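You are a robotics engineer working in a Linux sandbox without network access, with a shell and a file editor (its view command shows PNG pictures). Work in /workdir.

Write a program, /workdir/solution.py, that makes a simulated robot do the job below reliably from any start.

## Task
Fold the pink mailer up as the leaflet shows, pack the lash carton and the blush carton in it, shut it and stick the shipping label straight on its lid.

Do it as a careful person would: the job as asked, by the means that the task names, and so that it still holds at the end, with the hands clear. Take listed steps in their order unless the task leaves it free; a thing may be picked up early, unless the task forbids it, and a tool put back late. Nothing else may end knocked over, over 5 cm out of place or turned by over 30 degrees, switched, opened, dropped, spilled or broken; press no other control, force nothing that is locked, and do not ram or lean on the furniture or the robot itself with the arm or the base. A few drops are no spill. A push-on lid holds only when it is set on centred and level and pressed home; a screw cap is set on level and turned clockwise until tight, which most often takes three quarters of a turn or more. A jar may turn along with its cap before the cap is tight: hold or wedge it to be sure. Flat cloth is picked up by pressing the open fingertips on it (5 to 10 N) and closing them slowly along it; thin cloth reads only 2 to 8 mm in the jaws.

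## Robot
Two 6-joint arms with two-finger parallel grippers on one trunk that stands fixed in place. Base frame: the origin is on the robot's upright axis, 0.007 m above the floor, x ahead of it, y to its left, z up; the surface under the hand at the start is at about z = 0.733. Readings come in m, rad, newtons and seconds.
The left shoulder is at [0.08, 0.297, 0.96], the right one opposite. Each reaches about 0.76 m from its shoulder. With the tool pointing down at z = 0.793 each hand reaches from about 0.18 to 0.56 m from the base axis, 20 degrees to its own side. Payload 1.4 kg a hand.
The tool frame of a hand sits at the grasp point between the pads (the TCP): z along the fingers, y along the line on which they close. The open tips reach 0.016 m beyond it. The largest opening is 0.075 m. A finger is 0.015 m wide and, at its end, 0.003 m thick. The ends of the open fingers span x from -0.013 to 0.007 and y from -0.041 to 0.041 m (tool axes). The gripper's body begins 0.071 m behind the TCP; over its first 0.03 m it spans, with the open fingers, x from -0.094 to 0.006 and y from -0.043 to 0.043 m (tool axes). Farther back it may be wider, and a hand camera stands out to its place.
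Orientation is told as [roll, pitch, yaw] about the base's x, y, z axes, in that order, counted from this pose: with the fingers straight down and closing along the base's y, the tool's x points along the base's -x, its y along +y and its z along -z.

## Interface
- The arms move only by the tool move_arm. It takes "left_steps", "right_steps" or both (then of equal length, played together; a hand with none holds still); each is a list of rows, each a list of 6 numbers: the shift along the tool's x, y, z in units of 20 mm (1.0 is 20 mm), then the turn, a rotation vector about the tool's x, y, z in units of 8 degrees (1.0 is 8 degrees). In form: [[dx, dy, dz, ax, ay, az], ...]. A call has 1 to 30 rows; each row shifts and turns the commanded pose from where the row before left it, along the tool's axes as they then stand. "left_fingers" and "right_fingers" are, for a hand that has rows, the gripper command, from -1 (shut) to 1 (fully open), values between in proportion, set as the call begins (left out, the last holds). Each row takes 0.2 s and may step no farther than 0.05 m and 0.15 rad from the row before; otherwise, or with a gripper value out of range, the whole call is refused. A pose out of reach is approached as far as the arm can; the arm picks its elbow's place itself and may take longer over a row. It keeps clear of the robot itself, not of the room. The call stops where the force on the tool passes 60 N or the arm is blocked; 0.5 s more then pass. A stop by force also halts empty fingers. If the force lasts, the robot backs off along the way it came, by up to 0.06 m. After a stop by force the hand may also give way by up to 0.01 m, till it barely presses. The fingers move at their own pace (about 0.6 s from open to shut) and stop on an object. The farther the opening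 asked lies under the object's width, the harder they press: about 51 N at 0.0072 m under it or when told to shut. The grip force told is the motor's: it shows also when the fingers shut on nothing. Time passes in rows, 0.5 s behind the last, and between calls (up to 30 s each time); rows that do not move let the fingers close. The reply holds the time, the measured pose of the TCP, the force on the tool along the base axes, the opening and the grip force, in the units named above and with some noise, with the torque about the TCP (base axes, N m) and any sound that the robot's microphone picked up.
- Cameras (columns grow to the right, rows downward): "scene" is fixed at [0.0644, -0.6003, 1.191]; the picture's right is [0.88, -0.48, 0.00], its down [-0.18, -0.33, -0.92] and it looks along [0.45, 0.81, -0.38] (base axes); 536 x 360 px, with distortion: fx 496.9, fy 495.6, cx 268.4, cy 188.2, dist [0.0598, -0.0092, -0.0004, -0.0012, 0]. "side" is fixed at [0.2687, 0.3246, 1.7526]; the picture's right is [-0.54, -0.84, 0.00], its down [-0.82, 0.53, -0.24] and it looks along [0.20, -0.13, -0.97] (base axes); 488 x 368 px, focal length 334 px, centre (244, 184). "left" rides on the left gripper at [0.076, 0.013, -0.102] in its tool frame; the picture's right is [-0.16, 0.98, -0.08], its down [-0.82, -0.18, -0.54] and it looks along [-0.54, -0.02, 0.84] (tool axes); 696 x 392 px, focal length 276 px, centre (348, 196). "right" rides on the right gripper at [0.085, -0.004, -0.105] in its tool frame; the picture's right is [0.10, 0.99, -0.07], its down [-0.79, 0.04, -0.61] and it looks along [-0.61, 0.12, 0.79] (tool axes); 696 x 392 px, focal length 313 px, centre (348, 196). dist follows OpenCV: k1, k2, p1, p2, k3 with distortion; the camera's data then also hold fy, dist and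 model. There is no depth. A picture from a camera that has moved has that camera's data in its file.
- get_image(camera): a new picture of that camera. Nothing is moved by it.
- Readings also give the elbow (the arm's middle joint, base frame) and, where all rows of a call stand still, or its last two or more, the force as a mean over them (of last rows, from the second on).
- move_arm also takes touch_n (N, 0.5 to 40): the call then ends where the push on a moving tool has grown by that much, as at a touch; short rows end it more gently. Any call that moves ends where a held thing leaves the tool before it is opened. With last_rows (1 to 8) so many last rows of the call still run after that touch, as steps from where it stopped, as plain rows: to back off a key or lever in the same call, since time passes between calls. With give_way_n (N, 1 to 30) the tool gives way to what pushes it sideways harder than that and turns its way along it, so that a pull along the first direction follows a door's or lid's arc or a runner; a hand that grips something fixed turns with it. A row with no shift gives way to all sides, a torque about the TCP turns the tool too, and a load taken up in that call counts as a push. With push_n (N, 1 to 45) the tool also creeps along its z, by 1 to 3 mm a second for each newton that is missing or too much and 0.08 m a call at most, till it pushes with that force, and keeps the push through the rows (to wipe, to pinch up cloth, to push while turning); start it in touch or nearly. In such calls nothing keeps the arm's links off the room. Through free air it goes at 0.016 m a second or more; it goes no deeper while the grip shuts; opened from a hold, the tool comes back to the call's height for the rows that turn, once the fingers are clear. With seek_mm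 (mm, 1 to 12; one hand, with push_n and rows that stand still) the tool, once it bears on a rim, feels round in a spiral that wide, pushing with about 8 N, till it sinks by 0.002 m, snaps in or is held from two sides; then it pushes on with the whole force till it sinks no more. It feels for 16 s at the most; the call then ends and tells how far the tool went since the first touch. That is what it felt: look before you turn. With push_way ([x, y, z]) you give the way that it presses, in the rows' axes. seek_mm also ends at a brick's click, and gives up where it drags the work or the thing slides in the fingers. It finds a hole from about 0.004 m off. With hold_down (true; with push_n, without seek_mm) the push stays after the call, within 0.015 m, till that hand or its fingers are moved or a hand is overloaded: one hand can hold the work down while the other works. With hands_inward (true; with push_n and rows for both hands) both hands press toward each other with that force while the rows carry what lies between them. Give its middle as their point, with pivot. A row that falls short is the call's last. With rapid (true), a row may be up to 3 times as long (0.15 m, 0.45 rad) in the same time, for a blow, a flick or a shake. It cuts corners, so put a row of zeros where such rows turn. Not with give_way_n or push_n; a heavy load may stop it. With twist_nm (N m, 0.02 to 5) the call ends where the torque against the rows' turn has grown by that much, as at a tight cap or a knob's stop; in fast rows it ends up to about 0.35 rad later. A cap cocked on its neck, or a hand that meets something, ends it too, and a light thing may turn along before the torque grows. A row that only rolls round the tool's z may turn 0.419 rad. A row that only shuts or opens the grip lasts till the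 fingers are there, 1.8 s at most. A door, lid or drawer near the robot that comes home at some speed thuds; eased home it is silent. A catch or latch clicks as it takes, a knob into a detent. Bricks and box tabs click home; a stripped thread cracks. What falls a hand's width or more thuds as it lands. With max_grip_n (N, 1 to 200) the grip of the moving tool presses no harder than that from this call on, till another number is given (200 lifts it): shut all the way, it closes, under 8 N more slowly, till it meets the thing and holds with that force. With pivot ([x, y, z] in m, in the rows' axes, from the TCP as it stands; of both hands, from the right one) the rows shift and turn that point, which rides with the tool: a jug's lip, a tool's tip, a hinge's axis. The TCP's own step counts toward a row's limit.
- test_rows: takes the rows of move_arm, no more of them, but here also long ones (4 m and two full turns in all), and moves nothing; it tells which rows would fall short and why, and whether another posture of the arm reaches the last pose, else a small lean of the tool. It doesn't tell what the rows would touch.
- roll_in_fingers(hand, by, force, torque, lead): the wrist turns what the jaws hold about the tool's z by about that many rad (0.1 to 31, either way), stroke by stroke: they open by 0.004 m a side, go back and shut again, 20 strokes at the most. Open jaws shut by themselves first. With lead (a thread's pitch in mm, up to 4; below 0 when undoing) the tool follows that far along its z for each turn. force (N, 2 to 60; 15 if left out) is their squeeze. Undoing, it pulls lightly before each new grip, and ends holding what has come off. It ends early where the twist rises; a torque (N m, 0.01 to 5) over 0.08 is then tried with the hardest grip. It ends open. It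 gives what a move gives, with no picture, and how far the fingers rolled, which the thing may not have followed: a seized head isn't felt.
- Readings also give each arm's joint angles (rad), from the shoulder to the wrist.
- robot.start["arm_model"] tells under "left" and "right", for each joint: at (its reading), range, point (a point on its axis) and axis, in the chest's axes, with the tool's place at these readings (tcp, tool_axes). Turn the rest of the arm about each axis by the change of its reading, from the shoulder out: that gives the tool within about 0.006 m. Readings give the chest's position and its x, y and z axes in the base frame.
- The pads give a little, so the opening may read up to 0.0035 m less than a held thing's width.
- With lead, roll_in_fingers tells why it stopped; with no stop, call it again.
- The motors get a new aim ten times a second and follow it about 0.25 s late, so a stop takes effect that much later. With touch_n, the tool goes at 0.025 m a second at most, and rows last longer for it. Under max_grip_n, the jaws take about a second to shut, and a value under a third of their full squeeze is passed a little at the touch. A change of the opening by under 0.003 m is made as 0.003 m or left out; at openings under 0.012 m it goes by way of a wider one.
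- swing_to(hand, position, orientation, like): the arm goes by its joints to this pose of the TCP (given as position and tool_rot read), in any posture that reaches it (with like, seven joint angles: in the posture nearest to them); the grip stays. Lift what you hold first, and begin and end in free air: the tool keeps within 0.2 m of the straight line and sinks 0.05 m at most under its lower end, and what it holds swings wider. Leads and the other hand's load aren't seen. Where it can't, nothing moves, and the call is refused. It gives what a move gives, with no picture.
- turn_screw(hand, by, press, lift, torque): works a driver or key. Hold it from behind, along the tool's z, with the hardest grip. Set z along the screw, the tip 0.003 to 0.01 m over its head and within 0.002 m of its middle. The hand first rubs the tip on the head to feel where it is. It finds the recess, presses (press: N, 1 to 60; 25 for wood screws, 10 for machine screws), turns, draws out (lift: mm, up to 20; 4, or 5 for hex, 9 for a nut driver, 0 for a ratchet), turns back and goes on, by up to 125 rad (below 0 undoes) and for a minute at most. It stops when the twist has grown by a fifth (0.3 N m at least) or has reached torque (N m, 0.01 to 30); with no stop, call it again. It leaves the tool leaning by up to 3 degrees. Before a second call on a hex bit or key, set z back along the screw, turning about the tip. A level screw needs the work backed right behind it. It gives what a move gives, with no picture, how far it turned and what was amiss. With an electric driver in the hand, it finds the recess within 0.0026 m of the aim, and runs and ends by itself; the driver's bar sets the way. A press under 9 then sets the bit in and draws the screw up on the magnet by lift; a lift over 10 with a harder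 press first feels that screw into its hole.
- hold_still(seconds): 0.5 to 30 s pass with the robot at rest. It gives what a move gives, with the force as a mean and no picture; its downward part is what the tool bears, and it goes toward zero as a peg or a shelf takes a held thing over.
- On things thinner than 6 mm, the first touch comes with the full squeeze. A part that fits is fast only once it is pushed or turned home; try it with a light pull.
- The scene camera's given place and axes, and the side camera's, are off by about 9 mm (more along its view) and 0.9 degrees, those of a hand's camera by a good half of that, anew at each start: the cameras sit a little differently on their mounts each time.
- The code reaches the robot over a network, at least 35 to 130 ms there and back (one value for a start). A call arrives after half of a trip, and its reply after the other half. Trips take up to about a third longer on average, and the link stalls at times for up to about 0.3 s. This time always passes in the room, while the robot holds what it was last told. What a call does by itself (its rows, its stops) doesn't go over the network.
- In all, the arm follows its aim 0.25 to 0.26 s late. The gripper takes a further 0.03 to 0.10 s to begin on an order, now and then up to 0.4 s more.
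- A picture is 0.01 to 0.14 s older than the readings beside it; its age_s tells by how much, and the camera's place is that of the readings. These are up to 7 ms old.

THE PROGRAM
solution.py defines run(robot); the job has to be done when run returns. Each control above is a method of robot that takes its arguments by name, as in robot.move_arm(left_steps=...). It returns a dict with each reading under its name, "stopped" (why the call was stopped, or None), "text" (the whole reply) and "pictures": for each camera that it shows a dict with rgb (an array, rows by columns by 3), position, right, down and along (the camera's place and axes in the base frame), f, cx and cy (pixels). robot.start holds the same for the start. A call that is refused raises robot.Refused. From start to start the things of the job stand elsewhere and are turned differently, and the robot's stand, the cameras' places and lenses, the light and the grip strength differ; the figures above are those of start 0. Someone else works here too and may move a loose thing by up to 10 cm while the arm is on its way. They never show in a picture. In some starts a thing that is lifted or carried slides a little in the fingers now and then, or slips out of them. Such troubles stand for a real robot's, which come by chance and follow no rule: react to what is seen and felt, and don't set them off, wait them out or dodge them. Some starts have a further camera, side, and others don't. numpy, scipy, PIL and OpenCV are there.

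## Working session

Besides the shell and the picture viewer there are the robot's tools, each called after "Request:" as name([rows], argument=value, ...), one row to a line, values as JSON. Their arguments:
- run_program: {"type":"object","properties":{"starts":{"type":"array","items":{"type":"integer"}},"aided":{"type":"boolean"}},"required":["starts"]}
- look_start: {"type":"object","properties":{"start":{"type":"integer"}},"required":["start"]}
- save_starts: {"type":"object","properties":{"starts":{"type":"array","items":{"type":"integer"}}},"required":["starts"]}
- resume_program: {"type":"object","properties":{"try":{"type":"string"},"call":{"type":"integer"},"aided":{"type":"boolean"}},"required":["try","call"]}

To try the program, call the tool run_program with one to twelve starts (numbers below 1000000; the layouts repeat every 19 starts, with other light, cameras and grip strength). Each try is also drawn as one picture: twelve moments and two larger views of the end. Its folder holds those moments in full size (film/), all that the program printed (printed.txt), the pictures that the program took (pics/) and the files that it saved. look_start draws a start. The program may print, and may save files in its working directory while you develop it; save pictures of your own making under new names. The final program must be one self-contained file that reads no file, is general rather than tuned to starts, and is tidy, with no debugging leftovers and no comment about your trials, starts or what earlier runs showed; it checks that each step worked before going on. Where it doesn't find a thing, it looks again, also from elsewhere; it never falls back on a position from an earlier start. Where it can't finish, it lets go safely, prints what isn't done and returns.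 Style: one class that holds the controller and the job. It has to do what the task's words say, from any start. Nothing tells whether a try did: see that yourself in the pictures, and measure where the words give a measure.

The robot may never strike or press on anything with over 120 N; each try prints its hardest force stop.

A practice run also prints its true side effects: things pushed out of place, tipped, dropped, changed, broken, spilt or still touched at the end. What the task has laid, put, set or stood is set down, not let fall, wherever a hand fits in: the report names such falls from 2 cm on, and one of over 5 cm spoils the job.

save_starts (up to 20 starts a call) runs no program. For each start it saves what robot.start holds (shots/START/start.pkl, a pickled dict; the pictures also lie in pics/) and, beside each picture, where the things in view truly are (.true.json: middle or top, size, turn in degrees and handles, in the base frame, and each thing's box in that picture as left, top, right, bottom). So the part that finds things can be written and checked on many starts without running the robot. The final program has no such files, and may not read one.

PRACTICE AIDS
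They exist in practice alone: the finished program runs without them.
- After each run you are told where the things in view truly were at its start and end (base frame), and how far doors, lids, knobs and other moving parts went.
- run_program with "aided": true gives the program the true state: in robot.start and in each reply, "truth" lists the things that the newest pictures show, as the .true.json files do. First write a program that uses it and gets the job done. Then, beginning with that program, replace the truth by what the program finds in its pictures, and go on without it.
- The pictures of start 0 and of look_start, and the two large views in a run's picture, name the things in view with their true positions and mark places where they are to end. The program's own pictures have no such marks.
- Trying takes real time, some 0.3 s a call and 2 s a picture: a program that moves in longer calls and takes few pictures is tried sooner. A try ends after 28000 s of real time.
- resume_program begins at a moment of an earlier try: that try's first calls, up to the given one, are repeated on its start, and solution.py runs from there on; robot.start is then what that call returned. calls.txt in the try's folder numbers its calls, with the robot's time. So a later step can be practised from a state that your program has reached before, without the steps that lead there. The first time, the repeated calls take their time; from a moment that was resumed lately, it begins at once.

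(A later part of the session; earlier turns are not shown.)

```bash
cd /workdir && cat src/c_calib.py dev/chain.py rep.py; cat opt.py t27.py
```

```text
    # ---------------------------------------------------------------- finding the blank, calibrating on it

    def top_view(self, view, image, height, scale=5):
        """An image laid out on a level plane: rows run along base x from 0, columns along y from -800."""
        x, y = np.mgrid[0:1000:scale, -800:800:scale]
        pixels, depth = project(view, np.stack([x, y, np.full(x.shape, height)], -1))
        return sample(image, pixels), in_view(view, pixels, depth)

    def spot_blank(self, view):
        """The pose at which the flat blank's shape best fits a view, and the contrast of that fit."""
        pink, seen = self.top_view(view, log_pink(view["rgb"]), self.table)
        seen &= self.top_view(view, view["rgb"].max(2), self.table)[0] > 90
        if not seen.any():
            return np.eye(4), 0.0
        pink = (np.clip(pink - np.percentile(pink[seen], 30), 0, 0.4) - 0.17) * seen
        best = (-np.inf, None, None)
        for yaw in np.arange(0, 360, 4) * DEG:
            inside = np.zeros((141, 141), np.uint8)
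            corners = OUTLINE @ turn(2, yaw)[:2, :2].T / 5 + 70
            cv2.fillPoly(inside, [np.int32(corners[:, ::-1] * 16)], 1, shift=4)
            shape = 1.5 * inside - 0.5 * cv2.dilate(inside, np.ones((9, 9), np.uint8))
            score = cv2.filter2D(np.float32(pink), -1, np.float32(shape), borderType=cv2.BORDER_CONSTANT)
            if score.max() > best[0]:
                best = (score.max(), np.unravel_index(score.argmax(), score.shape), yaw)
        score, (row, col), yaw = best
        return level_pose(5 * row, 5 * col - 800, self.table, yaw), score / inside.sum()

    def trace_blank(self, view, blank, reaches=(30, 18, 10, 6, 4, 3)):
        """Follows the flat blank's outline in a view.

        Gives the camera's pose in the blank's frame, with a matrix that weighs small changes of it, or None.
        """
        points, ways = along_edges(np.c_[OUTLINE, np.full(len(OUTLINE), CARD)], 4)
        start, shift = invert(blank) @ view["eye"], np.zeros(6)
        scale = np.array([1, 1, 1, 0.004, 0.004, 0.004])
        pink, lit = log_pink(view["rgb"]), view["rgb"].max(2) > 80
        for reach in reaches:
            eye = start @ nudge(shift * scale)
            pixels, depth = project(view, points, eye)
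            normals = unit(project(view, points + ways, eye)[0] - pixels)[:, ::-1] * [-1, 1]
            offset, height = strongest_step(pink, lit, pixels, normals, reach)
            found = in_view(view, pixels, depth) & (height > 0.12)
            if found.sum() < 90:
                return None
            targets, across = (pixels + offset[:, None] * normals)[found], normals[found]

            def misfit(x):
                moved = project(view, points[found], start @ nudge(x * scale))[0]
                return np.r_[((moved - targets) * across).sum(1) / max(0.5, reach / 6), x / 30]

            fit = least_squares(misfit, shift, loss="cauchy", max_nfev=15)
            shift = fit.x
            if reach == 6:
                bench = np.median(sample(view["rgb"], (targets + 5 * across)[None])[0], 0)
                pink = cv2.GaussianBlur(np.float32(view["rgb"] @ ([1, -2, 1] / bench)), (0, 0), 0.7)
        if (np.abs(fit.fun) < 1.5).sum() < max(90, 0.65 * found.sum()):
            return None
        spread = np.linalg.inv(fit.jac.T @ fit.jac) * 9 + np.eye(6) * 0.5
        return start @ nudge(shift * scale), np.linalg.cholesky(np.linalg.inv(spread)).T / scale

    def finger_ends(self, hand, views):
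        """The open fingers' ends: their places in the tool's frame and their pixels in the hand's camera."""
        light = np.max([view["rgb"].mean(2) for view in views], 0).astype(np.float32)
        ends, pixels = [], []
        for side in (-1, 1):
            end = np.array([6.3, side * (self.opening(hand) / 2 + 1.4), 15.5])
            guess, root = project(views[0], [end, end - [6, 0, 20]], self.mount[hand])[0]
            ahead = unit(guess - root)
            u, v = np.mgrid[-45:30:0.25, -35:35:0.25]
            patch = guess + u[..., None] * ahead + v[..., None] * ahead[::-1] * [-1, 1]
            values = sample(light, patch)
            labels, count = ndimage.label(values < (np.percentile(values, 1) + np.median(values)) / 2)
            if count:
                finger = labels == 1 + np.argmax(np.bincount(labels.ravel())[1:])
                far = u[finger].max()
                ends.append(end)
                pixels.append(guess + far * ahead + v[finger & (u > far - 2)].mean() * ahead[::-1] * [-1, 1])
        return np.array(ends), np.array(pixels)

    def solve_arms(self, sights, fingers):
        """Fits both arms' errors, the hand cameras' mounts and the blank's pose to the traced views."""
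        prior = np.r_[np.array([0.6, 0.8, 0.8, 2, 1, 3, 0.2, 0.5, 0.5]) * DEG, 2, 2, 2, 4, 4, 4, [0.5 * DEG] * 3]
        usual = np.r_[np.zeros(6), np.array([0.1, 0.7, 0.7]) * DEG, np.zeros(9)]
        start = self.box

        def unpack(x):
            arms = {hand: usual + prior * part for hand, part in zip(SIDE, x[4:].reshape(2, -1))}
            return start @ level_pose(*x[:3], x[3] / 200), arms

        def misfit(x):
            blank, arms = unpack(x)
            out = [x[4:]]
            for hand, values in arms.items():
                mount = self.mount[hand] @ nudge(values[12:])
                for view, (eye, weights) in sights[hand]:
                    gap = invert(blank @ eye) @ true_tool(hand, view["joints"], values[:12]) @ mount
                    out.append(weights @ np.r_[gap[:3, 3], to_rotvec(gap[:3, :3])])
                ends, pixels = fingers[hand]
                out.append((project(view, ends, mount)[0] - pixels).ravel() / 0.5)
            return np.concatenate(out)

        fit = least_squares(misfit, np.zeros(40), max_nfev=6)
        fit = least_squares(misfit, fit.x, loss="soft_l1", f_scale=2, max_nfev=8)
        self.box, arms = unpack(fit.x)
        self.table = self.box[2, 3]
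        for hand, values in arms.items():
            self.errors[hand], self.mount[hand] = values[:12], self.mount[hand] @ nudge(values[12:])
            joints = arm_joints(hand, self.aim[hand])[0] - self.trim[hand]
            self.goal[hand] = (true_tool(hand, joints, self.errors[hand]) @ pose(TIP), SLACK)
        return fit

    def hover(self, hand, x, y, height, roll=0, pitch=0, yaw=0, middle=0.0):
        """A path point over the table, given for the left hand and mirrored about y = middle for the right."""
        side = SIDE[hand]
        return spot(BASE, (x, middle + side * y, self.table + height), hand_rot(side * roll, pitch, side * yaw))

    def calibrate(self):
        """Looks at the flat blank from several poses of each hand and calibrates arms and cameras on it."""
        blank, contrast = self.spot_blank(self.look("scene"))
        middle = np.clip(blank[1, 3], -100, 130) if contrast > 0.1 else 0.0
        views, sights = {hand: [] for hand in SIDE}, {hand: [] for hand in SIDE}
        for sideways in (middle, middle - 80 * np.sign(middle + 0.1)):
            for place in SURVEY:
                self.move(fingers={hand: 75 for hand in SIDE}, speed=220,
                          **{hand: [self.hover(hand, *place, middle=sideways)] for hand in SIDE})
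                for hand in SIDE:
                    view = self.look(hand)
                    views[hand].append(view)
                    blank, contrast = self.spot_blank(view)
                    traced = self.trace_blank(view, blank) if contrast > 0.07 else None
                    if traced:
                        sights[hand].append((view, traced))
            guesses = np.array([view["eye"] @ invert(eye) for hand in SIDE for view, (eye, _) in sights[hand]])
            if len(guesses):
                ends = guesses[:, :3] @ [0, 250, 0, 1]
                typical = guesses[np.linalg.norm(ends[:, None] - ends, axis=2).sum(1).argmin()]
                self.box = level_pose(*typical[:3, 3], yaw_of(typical))
                for hand in SIDE:
                    sights[hand] = [(view, traced) for view, traced in sights[hand] if np.linalg.norm(
                        (self.box @ traced[0] - view["eye"])[:3, 3]) < 60]
            if min(map(len, sights.values())) >= 5:
                break
        else:
            raise RuntimeError("the flat mailer was not found")
        self.fit = self.solve_arms(sights, {hand: self.finger_ends(hand, views[hand]) for hand in SIDE})
        self.sights = [len(s) for s in sights.values()]

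def experiment(j,tag):
    if tag is None:
        j.calibrate(); j.gauge=j.box@invert(true_box(j.robot.T)); keep(j,'cal'); tag='cal'
    if j.robot.opt.get('tray'): make_tray(j); tag='tray'
    todo=list(steps(j)); names=[t for t,_ in todo]
    for t,f in todo[names.index(tag)+1 if tag in names else 0:][:int(j.robot.opt.get('k',K))]:
        f(); t in ('front',) or relocate(j); keep(j,t)
"""my own rough physics model of arms + blank.  python3 rep.py [state-to-load] [key=value ...]"""
import sys,pickle,numpy as np,mujoco,cv2,importlib.util,traceback,json,glob,time,os
from scipy.spatial import ConvexHull
sp=importlib.util.spec_from_file_location('S',os.environ.get('SOL','/workdir/solution.py')); S=importlib.util.module_from_spec(sp); sp.loader.exec_module(S)
D=S.DEG; v=lambda a:' '.join('%.6g'%x for x in np.ravel(a))
def prism(c,z0,z1): c=np.array(c,float); return np.r_[np.c_[c,np.full(len(c),z0)],np.c_[c,np.full(len(c),z1)]]
def box(x0,x1,y0,y1,z0,z1): return prism([(x0,y0),(x1,y0),(x1,y1),(x0,y1)],z0,z1)
def rod(a,b,r,r2=None):
    a,b=np.array(a,float),np.array(b,float); R=S.aimed(b-a,(.3,.5,.8)); t=np.arange(8)*np.pi/4; c=np.c_[np.cos(t),np.sin(t)]@R[:,:2].T
    return np.r_[a+r*c,b+(r2 or r)*c]
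SEC=[(16,-6,2),(-1,-14,5),(-21,-34,10.5),(-38,-58,18),(-56,-60,26)]
def finger(s): return [np.array([(x,s*y,z) for z,xb,t in SEC[i:i+2] for x in(xb,6.5) for y in(1,t)]) for i in range(4)]+[box(-95,-58,s*.5,s*12,-56,-42),np.array([(x,s*y,z) for z,xb,t in((15.5,-5.5,1.6),(-21,-20,7)) for x in(xb,6) for y in(0,t)])]
ARM={6:[('slider',box(-94,6,-43,43,-80,-57)),('wrist',rod((-44,0,-80),(-44,0,-195),31)),('cam',box(76,108,-16,16,-131,-99)),('stalk',rod((-14,0,-108),(78,0,-113),6))],
     3:[('j5',rod((25,0,-74),(95,0,-74),33)),('j4',rod((0,-35,0),(0,35,0),31))],2:[('fore',rod((0,0,40),(225,0,60),42,33))],1:[('upper',rod((0,0,0),(0,0,264),35))]}
def parts(name):
    c=S.PANELS[name][3]
    if name=='floor':
        P=[box(-89,89,-56.5,56.5,0,2.7)]
        for s in(-1,1): P+=[box(s*94,s*98.2,-56.5,56.5,0,2.7)]
        return P
    P=[prism(c,0,2.7)]
    if 'inner' in name: s=np.sign(c[0][0]); P+=[box(s*229,s*232.6,y*19,y*39,0,2.7) for y in(-1,1)]
    return P
def layout(n):
    T={}
    for f in glob.glob(f'/workdir/shots/{n}/pics/*.true.json'):
        d=json.load(open(f))
        for t in (d if isinstance(d,list) else d['things']): T[t['name']]=t
    l=T['shipping label']; y=(l['yaw']+90)*D
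    T['label feeder']=dict(centre=np.array(l['centre'])+[.04*np.cos(y),.04*np.sin(y),-.0375],size=[.12,.118,.075],yaw=l['yaw'])
    return T
def draw(polys,eye,at,size=(520,400),f=700):
    """polys: (vertices, colour, simplices)"""
    R=S.aimed(np.array(at,float)-eye,np.cross(np.array(at,float)-eye,(1e-3,0,1))); W,H=size; im=np.full((H,W,3),225,np.uint8); Z=np.zeros((H,W),np.float32); I=np.zeros((H,W),np.int16)
    for k,(V,col) in enumerate(polys):
        L=(V-eye)@R; hull=ConvexHull(L)
        if L[:,2].min()<20: continue
        P=L[:,:2]/L[:,2:]*f+[W/2,H/2]
        for tri,e in zip(hull.simplices,hull.equations):
            if e[3]<=1e-6: continue
            p=P[tri]; x0,y0=np.maximum(p.min(0).astype(int)-1,0); x1,y1=np.minimum(p.max(0).astype(int)+2,[W,H])
            if x1<=x0 or y1<=y0: continue
            m=np.zeros((y1-y0,x1-x0),np.uint8); cv2.fillConvexPoly(m,np.int32((p-[x0,y0])*16),1,shift=4)
            yy,xx=np.ogrid[y0:y1,x0:x1]; z=np.minimum(-(e[0]*(xx-W/2)/f+e[1]*(yy-H/2)/f+e[2])/e[3],1/L[tri,2].min()); m=(m>0)&(z>Z[y0:y1,x0:x1])
            Z[y0:y1,x0:x1][m]=z[m]; I[y0:y1,x0:x1][m]=k+1; im[y0:y1,x0:x1][m]=np.array(col)*(.65+.35*(e[:3]@[-.4,-.6,-.69]))
    e=(I!=np.roll(I,1,0))|(I!=np.roll(I,1,1)); im[e]=im[e]*.55
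    return im
def colour(n): return (200,130,90) if n.startswith('L.') else (90,170,110) if n.startswith('R.') else (120,120,120) if 'feeder' in n else (40,140,250) if 'carton' in n else (120,200,250) if 'ear' in n or 'wing' in n else (190,160,250)
VIEWS=dict(f=(0,-650,420),l=(-700,-60,260),r=(700,-60,260),b=(60,750,300),t=(0,-30,850),bl=(-450,450,450),fl=(-420,-480,400),F=(0,-750,60),L=(-750,0,60),R=(750,0,60),B=(0,750,60))
def views(polys,B,which,zoom=1,at=(0,20,60)): return np.hstack([draw(polys,S.carry(B,VIEWS[w]),S.carry(B,at),(440,360),750*zoom) for w in which.split()])
class Rep:
    class Refused(Exception): pass
    def __init__(s,n=9,mu=.9,muf=.5,jf=1.5,mut=.32,muc=.45,crease=1.,seed=0,err=0.,x=None,y=None,yaw=None,**k):
        T=s.T=layout(int(n)); m=T['pink mailer']; s.z=z=m['foot_top_z'][0]; meshes=[]; s.verts=[]; s.rng=np.random.default_rng(int(seed))
        if x is not None: m['centre']=[x/1e3,y/1e3,0]; m['yaw']=yaw
        if k.get('clear'):
            for i,nm in enumerate(('lash carton','blush carton','label feeder')): T[nm]['centre']=[1.2,i*.3,T[nm]['centre'][2]]
        def g(name,V,cls,extra=''):
            meshes.append(f'<mesh name="m{len(meshes)}" vertex="{v(np.array(V)/1e3)}"/>'); s.verts.append((f'{name}#{len(meshes)}',np.array(V,float)))
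            if name[1]=='.': extra='contype="2" conaffinity="5"' if name[0]=='L' else 'contype="4" conaffinity="3"'
            return f'<geom name="{name}#{len(meshes)}" type="mesh" mesh="m{len(meshes)-1}" class="{cls}" {extra}/>'
        def panel(name,origin):
            par,way,cr,c=S.PANELS[name]; h=np.array([way[0]*cr,way[1]*cr,1.35]) if par else np.zeros(3)
            head=f'<body name="{name}" pos="{v((h-origin)/1e3)}"><joint name="{name}" axis="{way[1]} {-way[0]} 0" range="-0.6 {2.65 if name in ('front',) or 'ear' in name or 'wing' in name else 2.443}" damping="0.004" armature="2e-5" frictionloss="0.004" solreflimit="0.004 1"/>' if par else f'<body name="floor" pos="{v(m["centre"][:2])} {z}" euler="0 0 {m["yaw"]*D}"><freejoint/>'
            return head+''.join(g(name,P-h,'card') for P in parts(name))+''.join(panel(k,h) for k in S.PANELS if S.PANELS[k][0]==name)+'</body>'
        W=panel('floor',0); act=''; eq=''
        for h,sg in S.SIDE.items():
            H=h[0].upper()+'.'; p=np.array([60,300*sg,960.])
            for i in range(6):
                W+=f'<body pos="{v(p/1e3)}" gravcomp="1"><inertial pos="{v(S.LINKS[i]/2e3)}" mass="{[.2,1.4,1,.45,.4,.7][i]}" diaginertia=".001 .001 .001"/><joint name="{h}{i}" axis="{v(np.eye(3)[S.AXES[i]])}" armature="{[.03,.002][i>2]}" damping="{[6,6,5,1.5,.7,.5][i]}" frictionloss="{jf*[.35,.35,.35,.08,.04,.04][i]}"/>'+''.join(g(H+a,V,'arm') for a,V in ARM.get(i,[])); p=S.LINKS[i]
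                act+=f'<position joint="{h}{i}" kp="{S.STIFFNESS[i]/1e3/(1+S.GIVE[i])}"/>'
< truncated line 226 >
            for q in(-1,1):
                W+=f'<body name="{h}f{q}" gravcomp="1"><inertial pos="0 0 -.03" mass=".07" diaginertia="3e-5 3e-5 3e-5"/><joint name="{h}f{q}" type="slide" axis="0 {q} 0" range="0 .0375" damping="300" armature="1" solreflimit="0.004 1"/>'+''.join(g(H+['tip','fing','fin','fin','fin','pad'][i],V,['arm','pad'][i==5]) for i,V in enumerate(finger(q)))+'</body>'
                act+=f'<position joint="{h}f{q}" kp="14000" forcerange="-51 51"/>'
            eq+=f'<equality><joint joint1="{h}f1" joint2="{h}f-1" solref="0.004 1"/></equality><contact><exclude body1="{h}f1" body2="{h}f-1"/></contact>'
            W+='</body>'*7; eq+='<equality>'+''.join(f'<weld name="{h}>{k}" body1="{h}" body2="{k}" active="false" solref="0.004 1" solimp="0.995 0.999 0.001" torquescale="0.05"/>' for k in S.PANELS)+'</equality>'
        for nm in('lash carton','blush carton','label feeder'):
            t=T[nm]; a=np.array(t['size'])*500
            W+=f'<body name="{nm}" pos="{v(t["centre"])}" euler="0 0 {t["yaw"]*D}">'+('<freejoint/>' if 'carton' in nm else '')+g(nm,box(-a[0],a[0],-a[1],a[1],-a[2],a[2]),'card','density="400"')+'</body>'
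        X=f'''<mujoco><compiler angle="radian"/><option timestep="0.002" integrator="implicitfast" cone="elliptic" impratio="10" iterations="60" tolerance="1e-9"><flag multiccd="enable"/></option><default><geom solref="0.004 1" solimp="0.98 0.998 0.0005"/>
        <default class="card"><geom density="170" friction="{muc}"/></default><default class="arm"><geom mass="0" friction="{muf}" priority="2"/></default><default class="pad"><geom mass="0" friction="{mu} 0.03 0.01" condim="4" priority="3"/></default></default>
        <asset>{"".join(meshes)}</asset><worldbody><geom name="table#" type="plane" size="2 2 1" pos="0 0 {z}" friction="{mut}" priority="1"/>{W}</worldbody><actuator>{act}</actuator>{eq}</mujoco>'''
        s.m=m=mujoco.MjModel.from_xml_string(X); s.d=d=mujoco.MjData(m); s.names=[k for k in S.PANELS if k!='floor']
        s.j=np.array([m.joint(k).id for k in s.names]); s.q=m.jnt_qposadr[s.j]; s.peak=np.full(len(s.j),13*D); s.relax=np.zeros(len(s.j)); s.rest=np.zeros(len(s.j))
        s.My=crease*np.array([{'front':190,'back':190,'lid':174,'tuck':164,'ear':58,'outer':114,'top':107,'inner':107,'wing':100}[k.split()[-1]] for k in s.names])*.00172
        s.aim={h:S.pose((300,200*sg,z*1e3+200),S.DOWN) for h,sg in S.SIDE.items()}; s.grip={h:75. for h in S.SIDE}; s.cmd={}
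        s.qa={h:m.joint(h+'0').qposadr[0] for h in S.SIDE}; s.touch={}; s.film=[]
        for i,h in enumerate(S.SIDE):
            s.cmd[h]=S.arm_joints(h,s.aim[h])[0]; d.qpos[s.qa[h]:][:8]=d.ctrl[8*i:8*i+8]=np.r_[s.cmd[h],.0375,.0375]
        s.gn=[m.geom(i).name.split('#')[0] for i in range(m.ngeom)]; s.play(.2); s.start=s.reply(); s.start['time']=0
        s.start['pictures']=pickle.load(open(f'/workdir/shots/{int(n)}/start.pkl','rb'))['pictures']
    KEYS=('peak','relax','rest','aim','grip','cmd')
    def state(s): return pickle.dumps((s.d.qpos,s.d.ctrl,s.d.time,s.m.actuator_forcerange,s.m.eq_data,s.d.eq_active,[getattr(s,k) for k in s.KEYS]))
    def load(s,b):
        s.d.qpos[:],s.d.ctrl[:],s.d.time,s.m.actuator_forcerange[:],s.m.eq_data[:],s.d.eq_active[:],r=pickle.loads(b); s.__dict__.update(zip(s.KEYS,r)); s.play(.02)
    def play(s,t,to=None):
        m,d=s.m,s.d; n=int(round(t/.02)); a=dict(s.cmd); f=np.zeros(6)
        for k in range(n):
            for i,h in enumerate(S.SIDE):
                if to and h in to: s.cmd[h]=a[h]+(to[h]-a[h])*(k+1)/n
                d.ctrl[8*i:8*i+6]+=(s.cmd[h]-d.ctrl[8*i:8*i+6])*.2; d.ctrl[8*i+6:8*i+8]+=np.clip((s.grip[h] if s.grip[h]>.01 else -5)/2e3-d.ctrl[8*i+6],-.00125,.00125)
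            q=d.qpos[s.q]; s.peak=np.maximum(s.peak,q); s.relax+=(q>s.peak-.1)*(q>1)*(1-s.relax)*.02/4
            s.rest=(s.peak-13*D)*(.5+.09*s.relax); m.dof_frictionloss[m.jnt_dofadr[s.j]]=.085*s.My; m.dof_solimp[m.jnt_dofadr[s.j],:2]=.999; m.dof_solref[m.jnt_dofadr[s.j],0]=.004; m.qpos_spring[s.q]=s.rest; m.jnt_stiffness[s.j]=s.My*(.92-.25*(1-np.exp(-(s.peak-13*D)/.5)))/(s.peak-(s.peak-13*D)*.5)
            for h in S.SIDE:
                a1,a2=s.names.index(h+' top'),s.names.index(h+' inner'); H=h[0].upper()
                if q[a1]+q[a2]>172*D and min(q[:2])>83.5*D and max([0]+[v for k_,v in s.touch.items() if k_.startswith((H+'.fin',H+'.tip',H+'.sli')) and k_.endswith((h+' inner',h+' top'))])>13: s.relax[a1]=s.relax[a2]=9
            lk=s.relax>2; m.qpos_spring[s.q[lk]]=90*D; m.jnt_stiffness[s.j[lk]]=3; s.relax[lk]=9; m.jnt_stiffness[s.j[:2][lk[:2]]]=10
            mujoco.mj_step(m,d,10)
            if k%5==4 or k==0:
                pads={}
                for i in range(d.ncon):
                    a1,b1=sorted(s.gn[x] for x in d.contact.geom[i])
                    if a1[1]=='.':
                        mujoco.mj_contactForce(m,d,i,f); key=a1+'>'+b1; h='left' if a1[0]=='L' else 'right'
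                        if a1[2:]=='pad' and b1 in S.PANELS and f[0]>1: pads.setdefault((h,b1),set()).add(max(d.contact.geom[i]))
                        if not(b1 in S.PANELS and d.eq_active[m.equality(f'{h}>{b1}').id]): s.touch[key]=max(s.touch.get(key,0),f[0])
                for h in S.SIDE:
                    for p in S.PANELS:
                        e=m.equality(f'{h}>{p}').id
                        if s.grip[h]>.01: d.eq_active[e]=0
                        elif len(pads.get((h,p),()))==2 and not d.eq_active[e] and d.actuator_force[8*(h=='right')+6]<-24 and d.qpos[s.qa[h]+6]<.0016:
                            G=S.invert(s.frame(h))@s.frame(p); m.eq_data[e,:10]=np.r_[0,0,0,G[:3,3]/1e3,np.roll(S.Rotation.from_matrix(G[:3,:3]).as_quat(),1)]; d.eq_active[e]=1
    def frame(s,name): b=s.d.body(name); return S.pose(b.xpos*1e3,b.xmat.reshape(3,3))
    def reply(s,text=''):
        d=s.d; r=dict(stopped=None,text=text,time=round(d.time,1),pictures={})
        for i,h in enumerate(S.SIDE):
            q=d.qpos[s.qa[h]:][:8].copy(); q[:6]+=(d.ctrl[8*i:8*i+6]-q[:6])*S.GIVE/(1+S.GIVE); F=S.arm_frames(h,q[:6]); r[h+'_position']=F[6][:3,3]/1e3; r[h+'_tool_rot']=S.Rotation.from_matrix(F[6][:3,:3]@S.DOWN).as_euler('xyz')
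            J=np.c_[S.joint_torques(F,F[6][:3,3],np.eye(3))/1e3,[f[:3,a] for f,a in zip(F,S.AXES)]]; w=-np.linalg.lstsq(J,d.actuator_force[8*i:8*i+6],rcond=1e-2)[0]
            r[h+'_wrist_force']=w[:3]; r[h+'_torque']=w[3:]; r[h+'_gripper_width']=max(0,q[6]+q[7]); r[h+'_finger_force']=-d.actuator_force[8*i+6]
        def thing(n,F,p=(0,0,0)): return dict(name=n,centre=S.carry(F,p)/1e3,yaw=S.yaw_of(F)/D,tilt=round(np.arccos(min(1,F[2,2]))/D),size=s.T[n]['size'])
        r['truth']=[thing('pink mailer',s.frame('floor'),(0,0,1.35))]+[thing(n,s.frame(n)) for n in('lash carton','blush carton','label feeder')]+[s.T['shipping label']]+[dict(name=S.TRUE_NAME[k],now=a/D) for k,a in zip(s.names,d.qpos[s.q])]
        return r
    def move_arm(s,max_grip_n=None,**k):
        hs=[h for h in S.SIDE if h+'_steps' in k]
        for h in hs:
            if h+'_fingers' in k: s.grip[h]=(k[h+'_fingers']+1)*37.5
            if max_grip_n: i=8*(h=='right')+6; s.m.actuator_forcerange[i:i+2,0]=-min(25,max_grip_n); s.m.dof_damping[s.m.jnt_dofadr[s.m.actuator_trnid[i:i+2,0]]]=min(300,20*max_grip_n)
        for rows in zip(*[k[h+'_steps'] for h in hs]):
            for h,row in zip(hs,rows): s.aim[h]=s.aim[h]@S.nudge(np.array(row)*([20]*3+[8*D]*3))
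            to={h:S.arm_joints(h,s.aim[h])[0] for h in hs}
            for h in hs:
                if S.body_gap(S.arm_frames(h,to[h]))<0: s.touch[h+' GUARD']=99
            g=S.ball_gap(*[S.arm_balls(S.arm_frames(h,to.get(h,s.cmd[h]))) for h in S.SIDE])
            if g<12: s.touch['GHOST']=max(s.touch.get('GHOST',0),12-g)
            s.play(.2,to)
        s.play(.5); return s.reply(s.sound())
    def sound(s):
        a=dict(zip(s.names,s.d.qpos[s.q]/D)); now={h for h in S.SIDE if a[h+' top']>79 and a[h+' top']+a[h+' inner']>176}; new=now-getattr(s,'home',now); s.home=now
        return 'heard: click, click' if new else ''
    def hold_still(s,seconds): s.play(seconds); return s.reply()
    def get_image(s,camera): return dict(text="",truth=s.reply()["truth"],pictures={camera:s.start['pictures'][camera]})
    def snap(s,which='bl',zoom=1,at=(0,20,60),tag=''):
        P=[(S.carry(s.frame(int(s.m.geom(n).bodyid[0])),V),colour(n)) for n,V in s.verts if 'upper' not in n]; F=s.frame('floor')
        for w in which.split():
            im=views(P,S.level_pose(*F[:3,3],S.yaw_of(F)),w,zoom,at); cv2.putText(im,f'{s.d.time:.0f}s {w} {tag}',(4,16),0,.5,(0,0,0)); s.film.append(im)
def sheet(F,name,cols=3):
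    F=F+[F[0]*0]*(-len(F)%cols if len(F)>cols else 0); cv2.imwrite(name,np.vstack([np.hstack(F[i:i+cols]) for i in range(0,len(F),cols)]))
def trial(tag=None,**o):
    rep=Rep(**o); R=S.Rec(rep); j=S.MailerJob(R); R.job=j; R.rep=rep; R.opt=o
    if tag: b,d=pickle.load(open(f'/workdir/st/{tag}.pkl','rb')); rep.load(b); j.__dict__.update(d); R.upd(rep.reply())
    else: j.box=S.true_box(R.T); j.table=j.box[2,3]; j.gauge=np.eye(4); tag='cal'
    if o.get('err'):
        for h in S.SIDE: j.errors[h][9:12]=rep.rng.normal(0,o['err'],3)
    try: S.experiment(j,tag)
    except Exception: print(' <'.join(f'{f.name}:{f.lineno}' for f in traceback.extract_tb(sys.exc_info()[2])[:0:-1]),repr(sys.exc_info()[1]))
    return rep,j
if __name__=='__main__':
    o={a.split('=')[0]:float(a.split('=')[1]) for a in sys.argv[1:] if '=' in a}; t=time.time()
    rep,j=trial(*[a for a in sys.argv[1:] if '=' not in a],**o); print('took %.0f s'%(time.time()-t))
    if rep.film: sheet(rep.film,'/workdir/v/rep.png')
"""clearance-based design of hand orientations (dev only)"""
import os; os.environ['SOL']='/workdir/lib.py'
from lib import *
import rep
from scipy.spatial import cKDTree,ConvexHull
def cloud(V,step=9):
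    P=[]
    for t in ConvexHull(V).simplices:
        a,b,c=V[t]; n=int(max(np.linalg.norm(b-a),np.linalg.norm(c-a),np.linalg.norm(c-b))/step)+1
        P+=[a+(b-a)*i/n+(c-a)*k/n for i in range(n+1) for k in range(n+1-i)]
    P=np.r_[V,P]; return P[np.unique((P/step*1.2).round(),axis=0,return_index=True)[1]]
PARTS=[(f,n,cloud(V,9 if f==6 else 16)) for f in (6,3,2) for n,V in rep.ARM[f]]
FING={s:np.concatenate([cloud(V,7) for V in rep.finger(s)[:5]]) for s in(-1,1)}
NAMES=np.array(sum([[n]*len(P) for f,n,P in PARTS],[])+['finger']*(len(FING[1])+len(FING[-1])))
TIPS=np.r_[np.zeros(sum(len(p[2]) for p in PARTS),bool),FING[-1][:,2]>-4,FING[1][:,2]>-4]
def points(h,tool,w=0):
    q,m=arm_joints(h,tool); F=arm_frames(h,q)
    return np.concatenate([carry(F[f],P) for f,n,P in PARTS]+[carry(F[6],FING[s]+[0,s*w/2,0]) for s in(-1,1)]),F,m
def J(B):
    j=MailerJob.__new__(MailerJob); j.box=B; j.table=B[2,3]; return j
def BX(x,y,d): return level_pose(x,y,740,(d-90)*DEG)
def pgap(P,frame,half):
    b=np.abs(carry(invert(frame),P))-half; d=np.linalg.norm(np.maximum(b,0),axis=1)+np.minimum(b.max(1),0); i=d.argmin(); return d[i],i
RECT={n:(np.min(c[3],0),np.max(c[3],0)) for n,c in PANELS.items()}
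def margins(B,spots,angles,touch=None,widths=None,blocks=()):
    """dict name -> margin (mm-ish).  touch: hand -> panels that the whole finger may touch"""
    M={}; P={}; G={}; fr=folded(angles)
    for h,(tip,push) in spots.items():
        push=push[0]; w=(widths or {}).get(h,0); P[h],F,m=points(h,tip@pose(-TIP),w); H=h[0]; M[H+' reach']=m/DEG*2
        q=arm_joints(h,F[6])[0]; Jm=joint_torques(F,tip[:3,3],np.eye(3)); g=q+Jm@push*(1+GIVE)/STIFFNESS
        G[h],FG,mg=points(h,arm_frames(h,g)[6],w); M[H+' greach']=min((g-LOW).min(),(HIGH-g).min(),mg)/DEG*2+6; M[H+' body']=min(body_gap(F),body_gap(FG))*.6
        if push.any(): M[H+' stiff']=np.linalg.eigvalsh(Jm.T@(Jm/STIFFNESS[:,None]))[0]*25
        Q,N=P[h][~TIPS],NAMES[~TIPS]; i=Q[:,2].argmin(); M[f'{H} {N[i]}>table']=Q[i,2]-B[2,3]+(8 if N[i]=='finger' else 0)
        low=Q[:,2]<B[2,3]+330; Q,N=Q[low],N[low]
        for n,(lo,hi) in RECT.items():
            if abs(fr[n][2,2]-1)<1e-6 and abs(fr[n][2,3])<1: continue
            k=N!='finger' if n in (touch or {}).get(h,()) else slice(None)
            d,i=pgap(Q[k],B@fr[n]@pose((*(lo+hi)/2,1.35)),np.array((*(hi-lo)/2,1.35))); M[f'{H} {N[k][i]}>{n}']=d
        for name,f,half in blocks: d,i=pgap(Q,f,half); M[f'{H} {N[i]}>{name}']=d
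    if len(P)==2:
        for tag,X in(('arms',P),('ghost',G)):
            d,k=cKDTree(X['right']).query(X['left'],distance_upper_bound=45); i=d.argmin()
            if np.isfinite(d[i]): M[f'{tag} {NAMES[i]}>{NAMES[k[i]]}']=d[i]-3-.15*(d<7).sum()
    return M
def worst(scenes):
    W={}
    for i,s in enumerate(scenes):
        for k,v in margins(*s).items():
            if v<W.get(k,(99,))[0]: W[k]=(v,i)
    return sorted(W.items(),key=lambda kv:kv[1])
def show(scenes,n=6): print('  '+', '.join(f'{k} {v:.0f}@{i}' for k,(v,i) in worst(scenes)[:n]))
def optimise(make,x0,sd,iters=12,pop=24,seed=0,pen=None,soft=4):
    rng=np.random.default_rng(seed); x=np.array(x0,float); sd=np.array(sd,float)
    def score(x): v=np.array([v for _,(v,_) in worst(make(x))]); return -soft*np.log(np.exp(-v/soft).sum())-(pen(x) if pen else 0)
    best=(score(x),x)
    for it in range(iters):
        X=x+sd*rng.normal(size=(pop,len(x))); S=np.array([score(p) for p in X]); X,S=np.r_[X,[best[1]]],np.r_[S,best[0]]; o=np.argsort(-S)[:max(3,pop//5)]
        best=(S[o[0]],X[o[0]]); sd=.65*sd+.35*np.sqrt(((X[o]-x)**2).mean(0)); x=X[o].mean(0)
    print(best[1].round().astype(int).tolist(),round(best[0])); show(make(best[1])); return best[1]
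from t25 import *
A=(0,55,110,155)
def point(j,h,keys,b,gap=4):
    lean,heading,camera=(np.interp(b,A,v) for v in zip(*keys)); f=folded({'back':90,'lid':9*np.cos(b*DEG)*(b>0),'left wing':b})['left wing']
    return j.near(h,carry(f,(-125,169,-gap)),slant(lean,heading),slant(90,camera),f[:3,:3]@[0,0,5])
def make(x):
    K=np.reshape(x,(4,3)); S=[]
    for B in (BX(440,40,0),BX(450,-40,0)):
        j=J(B); h='left'; hold=j.on_front_wall('right',90,x=-50)
        for b in (0,20,40,55,80,110,135,155):
            sp={h:point(j,h,K,b,4 if b else 16)}
            if b>100: sp['right']=hold
            S.append((B,sp,{**TRAY,'lid':9*np.cos(b*DEG)*(b>0),'left wing':b},{'right':('front',),'left':()}))
    return S
m0=opt.margins
opt.margins=lambda *a:{k:v+(18 if k=='l finger>left wing' else 0) for k,v in m0(*a).items() if k[:2]!='r '}
if len(sys.argv)>1:
    x0=eval(sys.argv[1]); show(make(np.ravel(x0))); optimise(make,np.ravel(x0),[8,15,20]*4,iters=12,pop=24)
else:
  for X,Y in((440,0),):
    B=BX(X,Y,0); j=J(B)
    for rake,x,hx,lean in((15,-48,-50,30),(25,-48,-50,30),(25,-55,-50,38)):
        show([(B,{'left':tuck(j,'left',t,x,rake,0,-1),'right':j.on_front_wall('right',90,(0,0,-12),x=hx,lean=lean)},{**TRAY,'tuck':t,'left wing':88,'right wing':88},{'left':('tuck',),'right':('front',)}) for t in(0,30,60,86)],4)
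    print(sorted(m0(B,{'right':j.on_front_wall('right',90,(0,0,-12),x=-50)},TRAY,{'right':('front',)}).items(),key=lambda k:k[1])[:3])
```

```bash
cd /workdir; cat last.sh mont.py
```

```text
#!/bin/bash
cd /workdir; n=$(ls runs | tail -1 | cut -d_ -f1); for d in runs/${n}_*; do echo "## $d"; cat $d/out.txt; done; date
import sys,cv2,numpy as np,glob
# usage: mont.py out cols width files...
def mont(out,cols,w,files,labels=None):
    ims=[]
    for i,f in enumerate(files):
        im=cv2.imread(f) if isinstance(f,str) else f
        s=w/im.shape[1]; im=cv2.resize(im,None,fx=s,fy=s,interpolation=cv2.INTER_AREA if s<1 else cv2.INTER_CUBIC)
        im=im[:,:w].copy()
        t=labels[i] if labels else (f.split('/')[-1] if isinstance(f,str) else str(i))
        cv2.putText(im,t,(3,14),0,0.45,(0,0,0),3); cv2.putText(im,t,(3,14),0,0.45,(0,255,255),1); ims.append(im)
    rows=[]
    for i in range(0,len(ims),cols):
        r=ims[i:i+cols]; h=max(x.shape[0] for x in r); R=np.zeros((h,w*cols,3),np.uint8)
        for j,x in enumerate(r): R[:x.shape[0],j*w:j*w+x.shape[1]]=x
        rows.append(R)
    cv2.imwrite(out,np.vstack(rows))
if __name__=='__main__': mont(sys.argv[1],int(sys.argv[2]),int(sys.argv[3]),sys.argv[4:])
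```

```bash
cd /workdir && ./m.sh ridges n=9 k=1 x=438 y=6 yaw=-90 nokeep=1 | sed 's/ bw=[89]. fw=[89].//' | grep -v seen | sed -E 's/ [lr][bf]e=(8[5-9]|9[0-4])//g; s/ (r|l)(iw|ow|wt)=(8[7-9]|9[0-3])//g'
```

```text
[3 15.3] hold l[-42 -58 25] F[-1 0 13] w2.5 box[ 2 -1 0] -1 | L.pad>front:19
[4 18.8] at r[124 72 112] F[1 3 1] w0.0 box[ 3 -1 0] -1 | R.slider>tuck:1
[5 21.3] 90 r[103 29 107] F[ 6 6 -1] w0.0 box[ 2 -2 1] -0 tilt1 l=3 rlw=61 | R.fing>right_wing:0 R.tip>right_wing:6 L.j5>tuck:1
[6 23.8] 150 r[107 95 150] F[14 -0 5] w0.0 box[-1 -7 0] -1 l=5 rlw=31 tf=7 | R.tip>right_wing:5 R.fin>right_wing:7 R.fin>tuck:13 R.fing>right_wing:3
[7 28.8] held r[105 99 153] F[11 3 5] w0.0 box[-2 -7 0] -0 l=4 rlw=31 tf=5 | L.j5>tuck:5 R.slider>tuck:6 R.fin>tuck:8
[8 32.1] off r[141 24 110] F[-2 -5 -0] w0.0 box[ 1 -9 0] -1 rlw=32 | L.j5>tuck:8 R.slider>tuck:4 R.fin>tuck:12 R.fin>right_wing:1 R.fing>right_wing:
took 3 s
```

View /workdir/v/rep.png

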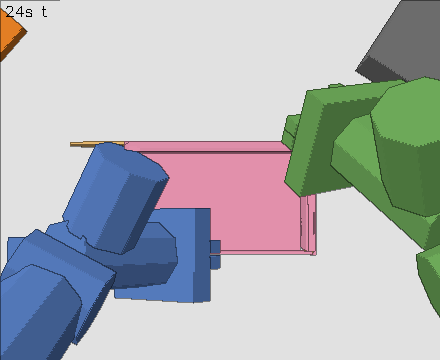

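```bash
cd /workdir && cat t25.py t26.py | head -60; cat > g.sh <<'E'
#!/bin/bash
# terse filter for tray-stage logs
grep -v "\] seen" | sed -E 's/ bw=[89]. fw=[89].//; s/ [lr][bf]e=(8[5-9]|9[0-4])//g; s/ (r|l)(iw|ow|wt)=(8[7-9]|9[0-3])//g; s/[LR]\.(tip|pad)>(left|right|front|back|lid|floor|tuck)[a-z_]*:[0-9]+ ?//g' | cut -c1-190
E
chmod +x g.sh
```

```text
from opt import *
import sys,opt
def tuck(j,h,t,x,rake,lid=0,cam=-1):
    along=slant(90,-90+rake)
    return j.near(h,(x,260,CARD/2),along,(cam,0,0),on=folded({'back':90,'lid':lid,'tuck':t})['tuck'])
TRAY={k:90 for k in PANELS if k not in('floor','lid','tuck') and 'wing' not in k}
if __name__=='__main__':
  for X,Y in((430,0),(430,80),(470,40),(400,40)):
    B=BX(X,Y,0); j=J(B)
    for rake,cam in((10,-1),(30,-1),(20,1)):
        print(X,Y,rake,cam,[round(arm_joints('left',tuck(j,'left',t,-48,rake,0,cam)[0]@pose(-TIP))[1]/DEG) for t in(0,30,60,90,110,120)],end='')
        show([(B,{'left':tuck(j,'left',t,-48,rake,0,cam),'right':j.on_front_wall('right',90,(0,0,-12),x=-42,lean=30)},{**TRAY,'tuck':t,'left wing':88,'right wing':88},{'left':('tuck',),'right':('front',)}) for t in(0,30,60,90,110)],4)
from t25 import *
def m(h,T):
    q,m=arm_joints(h,T@pose(-TIP)); d=np.minimum(q-LOW,HIGH-q)
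    return '%3.0f/%d'%(m/DEG,d.argmin()+1 if d.min()<=m else 0)+' G'[int(body_gap(arm_frames(h,q))<0)]
if __name__=='__main__':
  for X,Y in((430,0),(430,-80),(430,100),(480,0),(530,0)):
    j=J(BX(X,Y,0))
    for rake,cam in((-20,-1),(0,-1),(30,-1),(0,1),(30,1)):
        print(X,Y,rake,cam,*[m('left',tuck(j,'left',t,-48,rake,0,cam)[0]) for t in(0,15,30,60,80,90,100,110)])
```

```bash
cd /workdir && python3 - <<'E'
import re
s=open('src/f_lid.py').read()
s=s.replace("point = lambda **k: self.on_front_wall(hand, 90, x=-42, lean=36, **k)","point = lambda lift=12, press=0: self.on_front_wall(hand, 90, (0, 0, -press), lift=lift, x=-50, lean=42, draw=0)")
s=s.replace("[point(lift=70, draw=0), point()]","[point(70), point()]").replace("point(push=(0, 0, -12.5))","point(press=12.5)")
s=s.replace("def point(angle, push=0, gap=3, radius=38, up=0):","def point(angle, push=0, gap=3, radius=41, up=0):")
s=s.replace("""[point(a, 4.2) for a in (15, 40, 65, 90)]}); status(self, 90, hand)""","""[point(a, 5.5) for a in (15, 40, 60)]}); status(self, 60, hand); snap(self, "t")
        self.move(speed=100, **{hand: [point(a, 5.5) for a in (75, 90)]}); status(self, 90, hand); snap(self, "t")""")
s=s.replace("[point(115, 4.2), point(135, 4.5), point(150, 6.5)]","[point(115, 5.5), point(135, 5.5), point(150, 7.5)]")
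open('src/f_lid.py','w').write(s)
E
./m.sh ridges n=9 k=1 x=438 y=6 yaw=-90 nokeep=1 | ./g.sh
```

```text
[3 15.5] hold l[-50 -58 38] F[-1 0 13] w2.6 box[ 1 -1 0] 0 | 
[4 19.0] at r[127 72 112] F[1 2 1] w0.0 box[ 1 -1 0] 0 | R.slider>tuck:1
[5 20.3] 60 r[105 15 105] F[ 5 8 -1] w0.0 box[ 2 -2 2] -1 tilt2 l=3 rlw=68 | R.fing>right_wing:1 
[6 22.2] 90 r[ 94 20 107] F[ 5 6 -2] w0.0 box[ 2 -2 1] -0 tilt1 rlw=88 | 
[7 24.7] 150 r[101 92 150] F[14 -3 5] w0.0 box[-3 -4 1] 1 tilt1 l=7 rlw=47 tf=4 | R.fin>tuck:10 R.fing>right_wing:7 L.j5>tuck:5 R
[8 29.7] held r[100 96 151] F[12 1 5] w0.0 box[-6 -4 0] 1 l=7 rlw=47 tf=3 | R.slider>tuck:9 R.fin>tuck:8
[9 33.0] off r[142 22 111] F[-2 -5 -0] w0.0 box[-2 -7 0] -0 rlw=47 | R.slider>tuck:6 R.fin>tuck:12 L.j5>tuck:6 R.fing>right_wing:4 R.tip>right_wing:
took 3 s
```

View /workdir/v/rep.png

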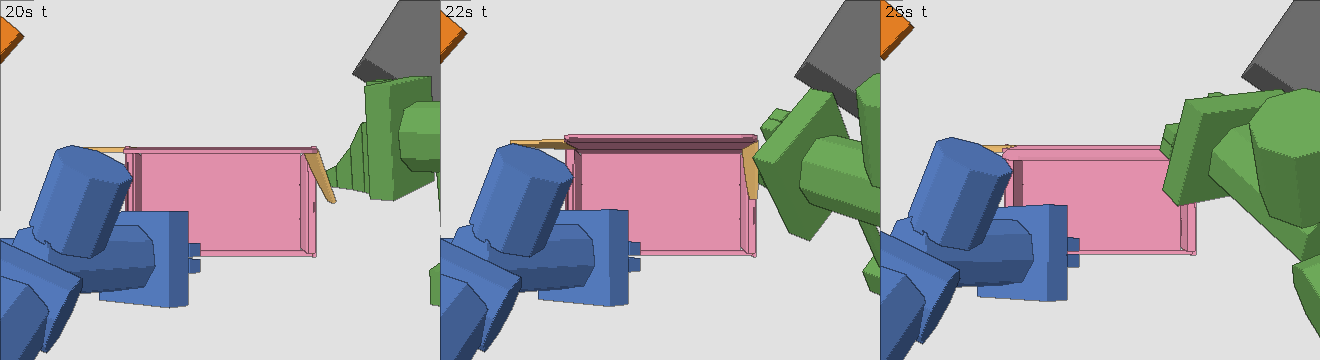

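```bash
cd /workdir && sed -i "s/carry(f,(-125,169,-gap))/carry(f,(-127,178,-gap))/; s/hold=j.on_front_wall('right',90,x=-50)/hold=j.on_front_wall('right',90,x=-50,lean=42,lift=12,draw=0)/" t27.py && sed -i 's/optimise(make,np.ravel(x0),\[8,15,20\]\*4,iters=12,pop=24)/optimise(make,np.ravel(x0),[5,8,10]*4,iters=10,pop=20)/' t27.py && time python3 t27.py "((55,5,-100),(55,10,-90),(58,35,-65),(60,48,-55))"
```

```text
  l stiff 15@15, l finger>lid 22@7, l finger>left wing 23@9, l finger>tuck 31@15, l reach 56@0, l slider>left top 60@7
[59, 10, -124, 58, -3, -124, 60, 30, -61, 76, 39, -55] 16
  l finger>lid 19@7, l stiff 19@15, l finger>left wing 25@9, l slider>left top 39@7, l slider>left outer 40@7, l finger>tuck 40@15
real	0m23.471s
user	0m20.713s
sys	0m0.149s
```

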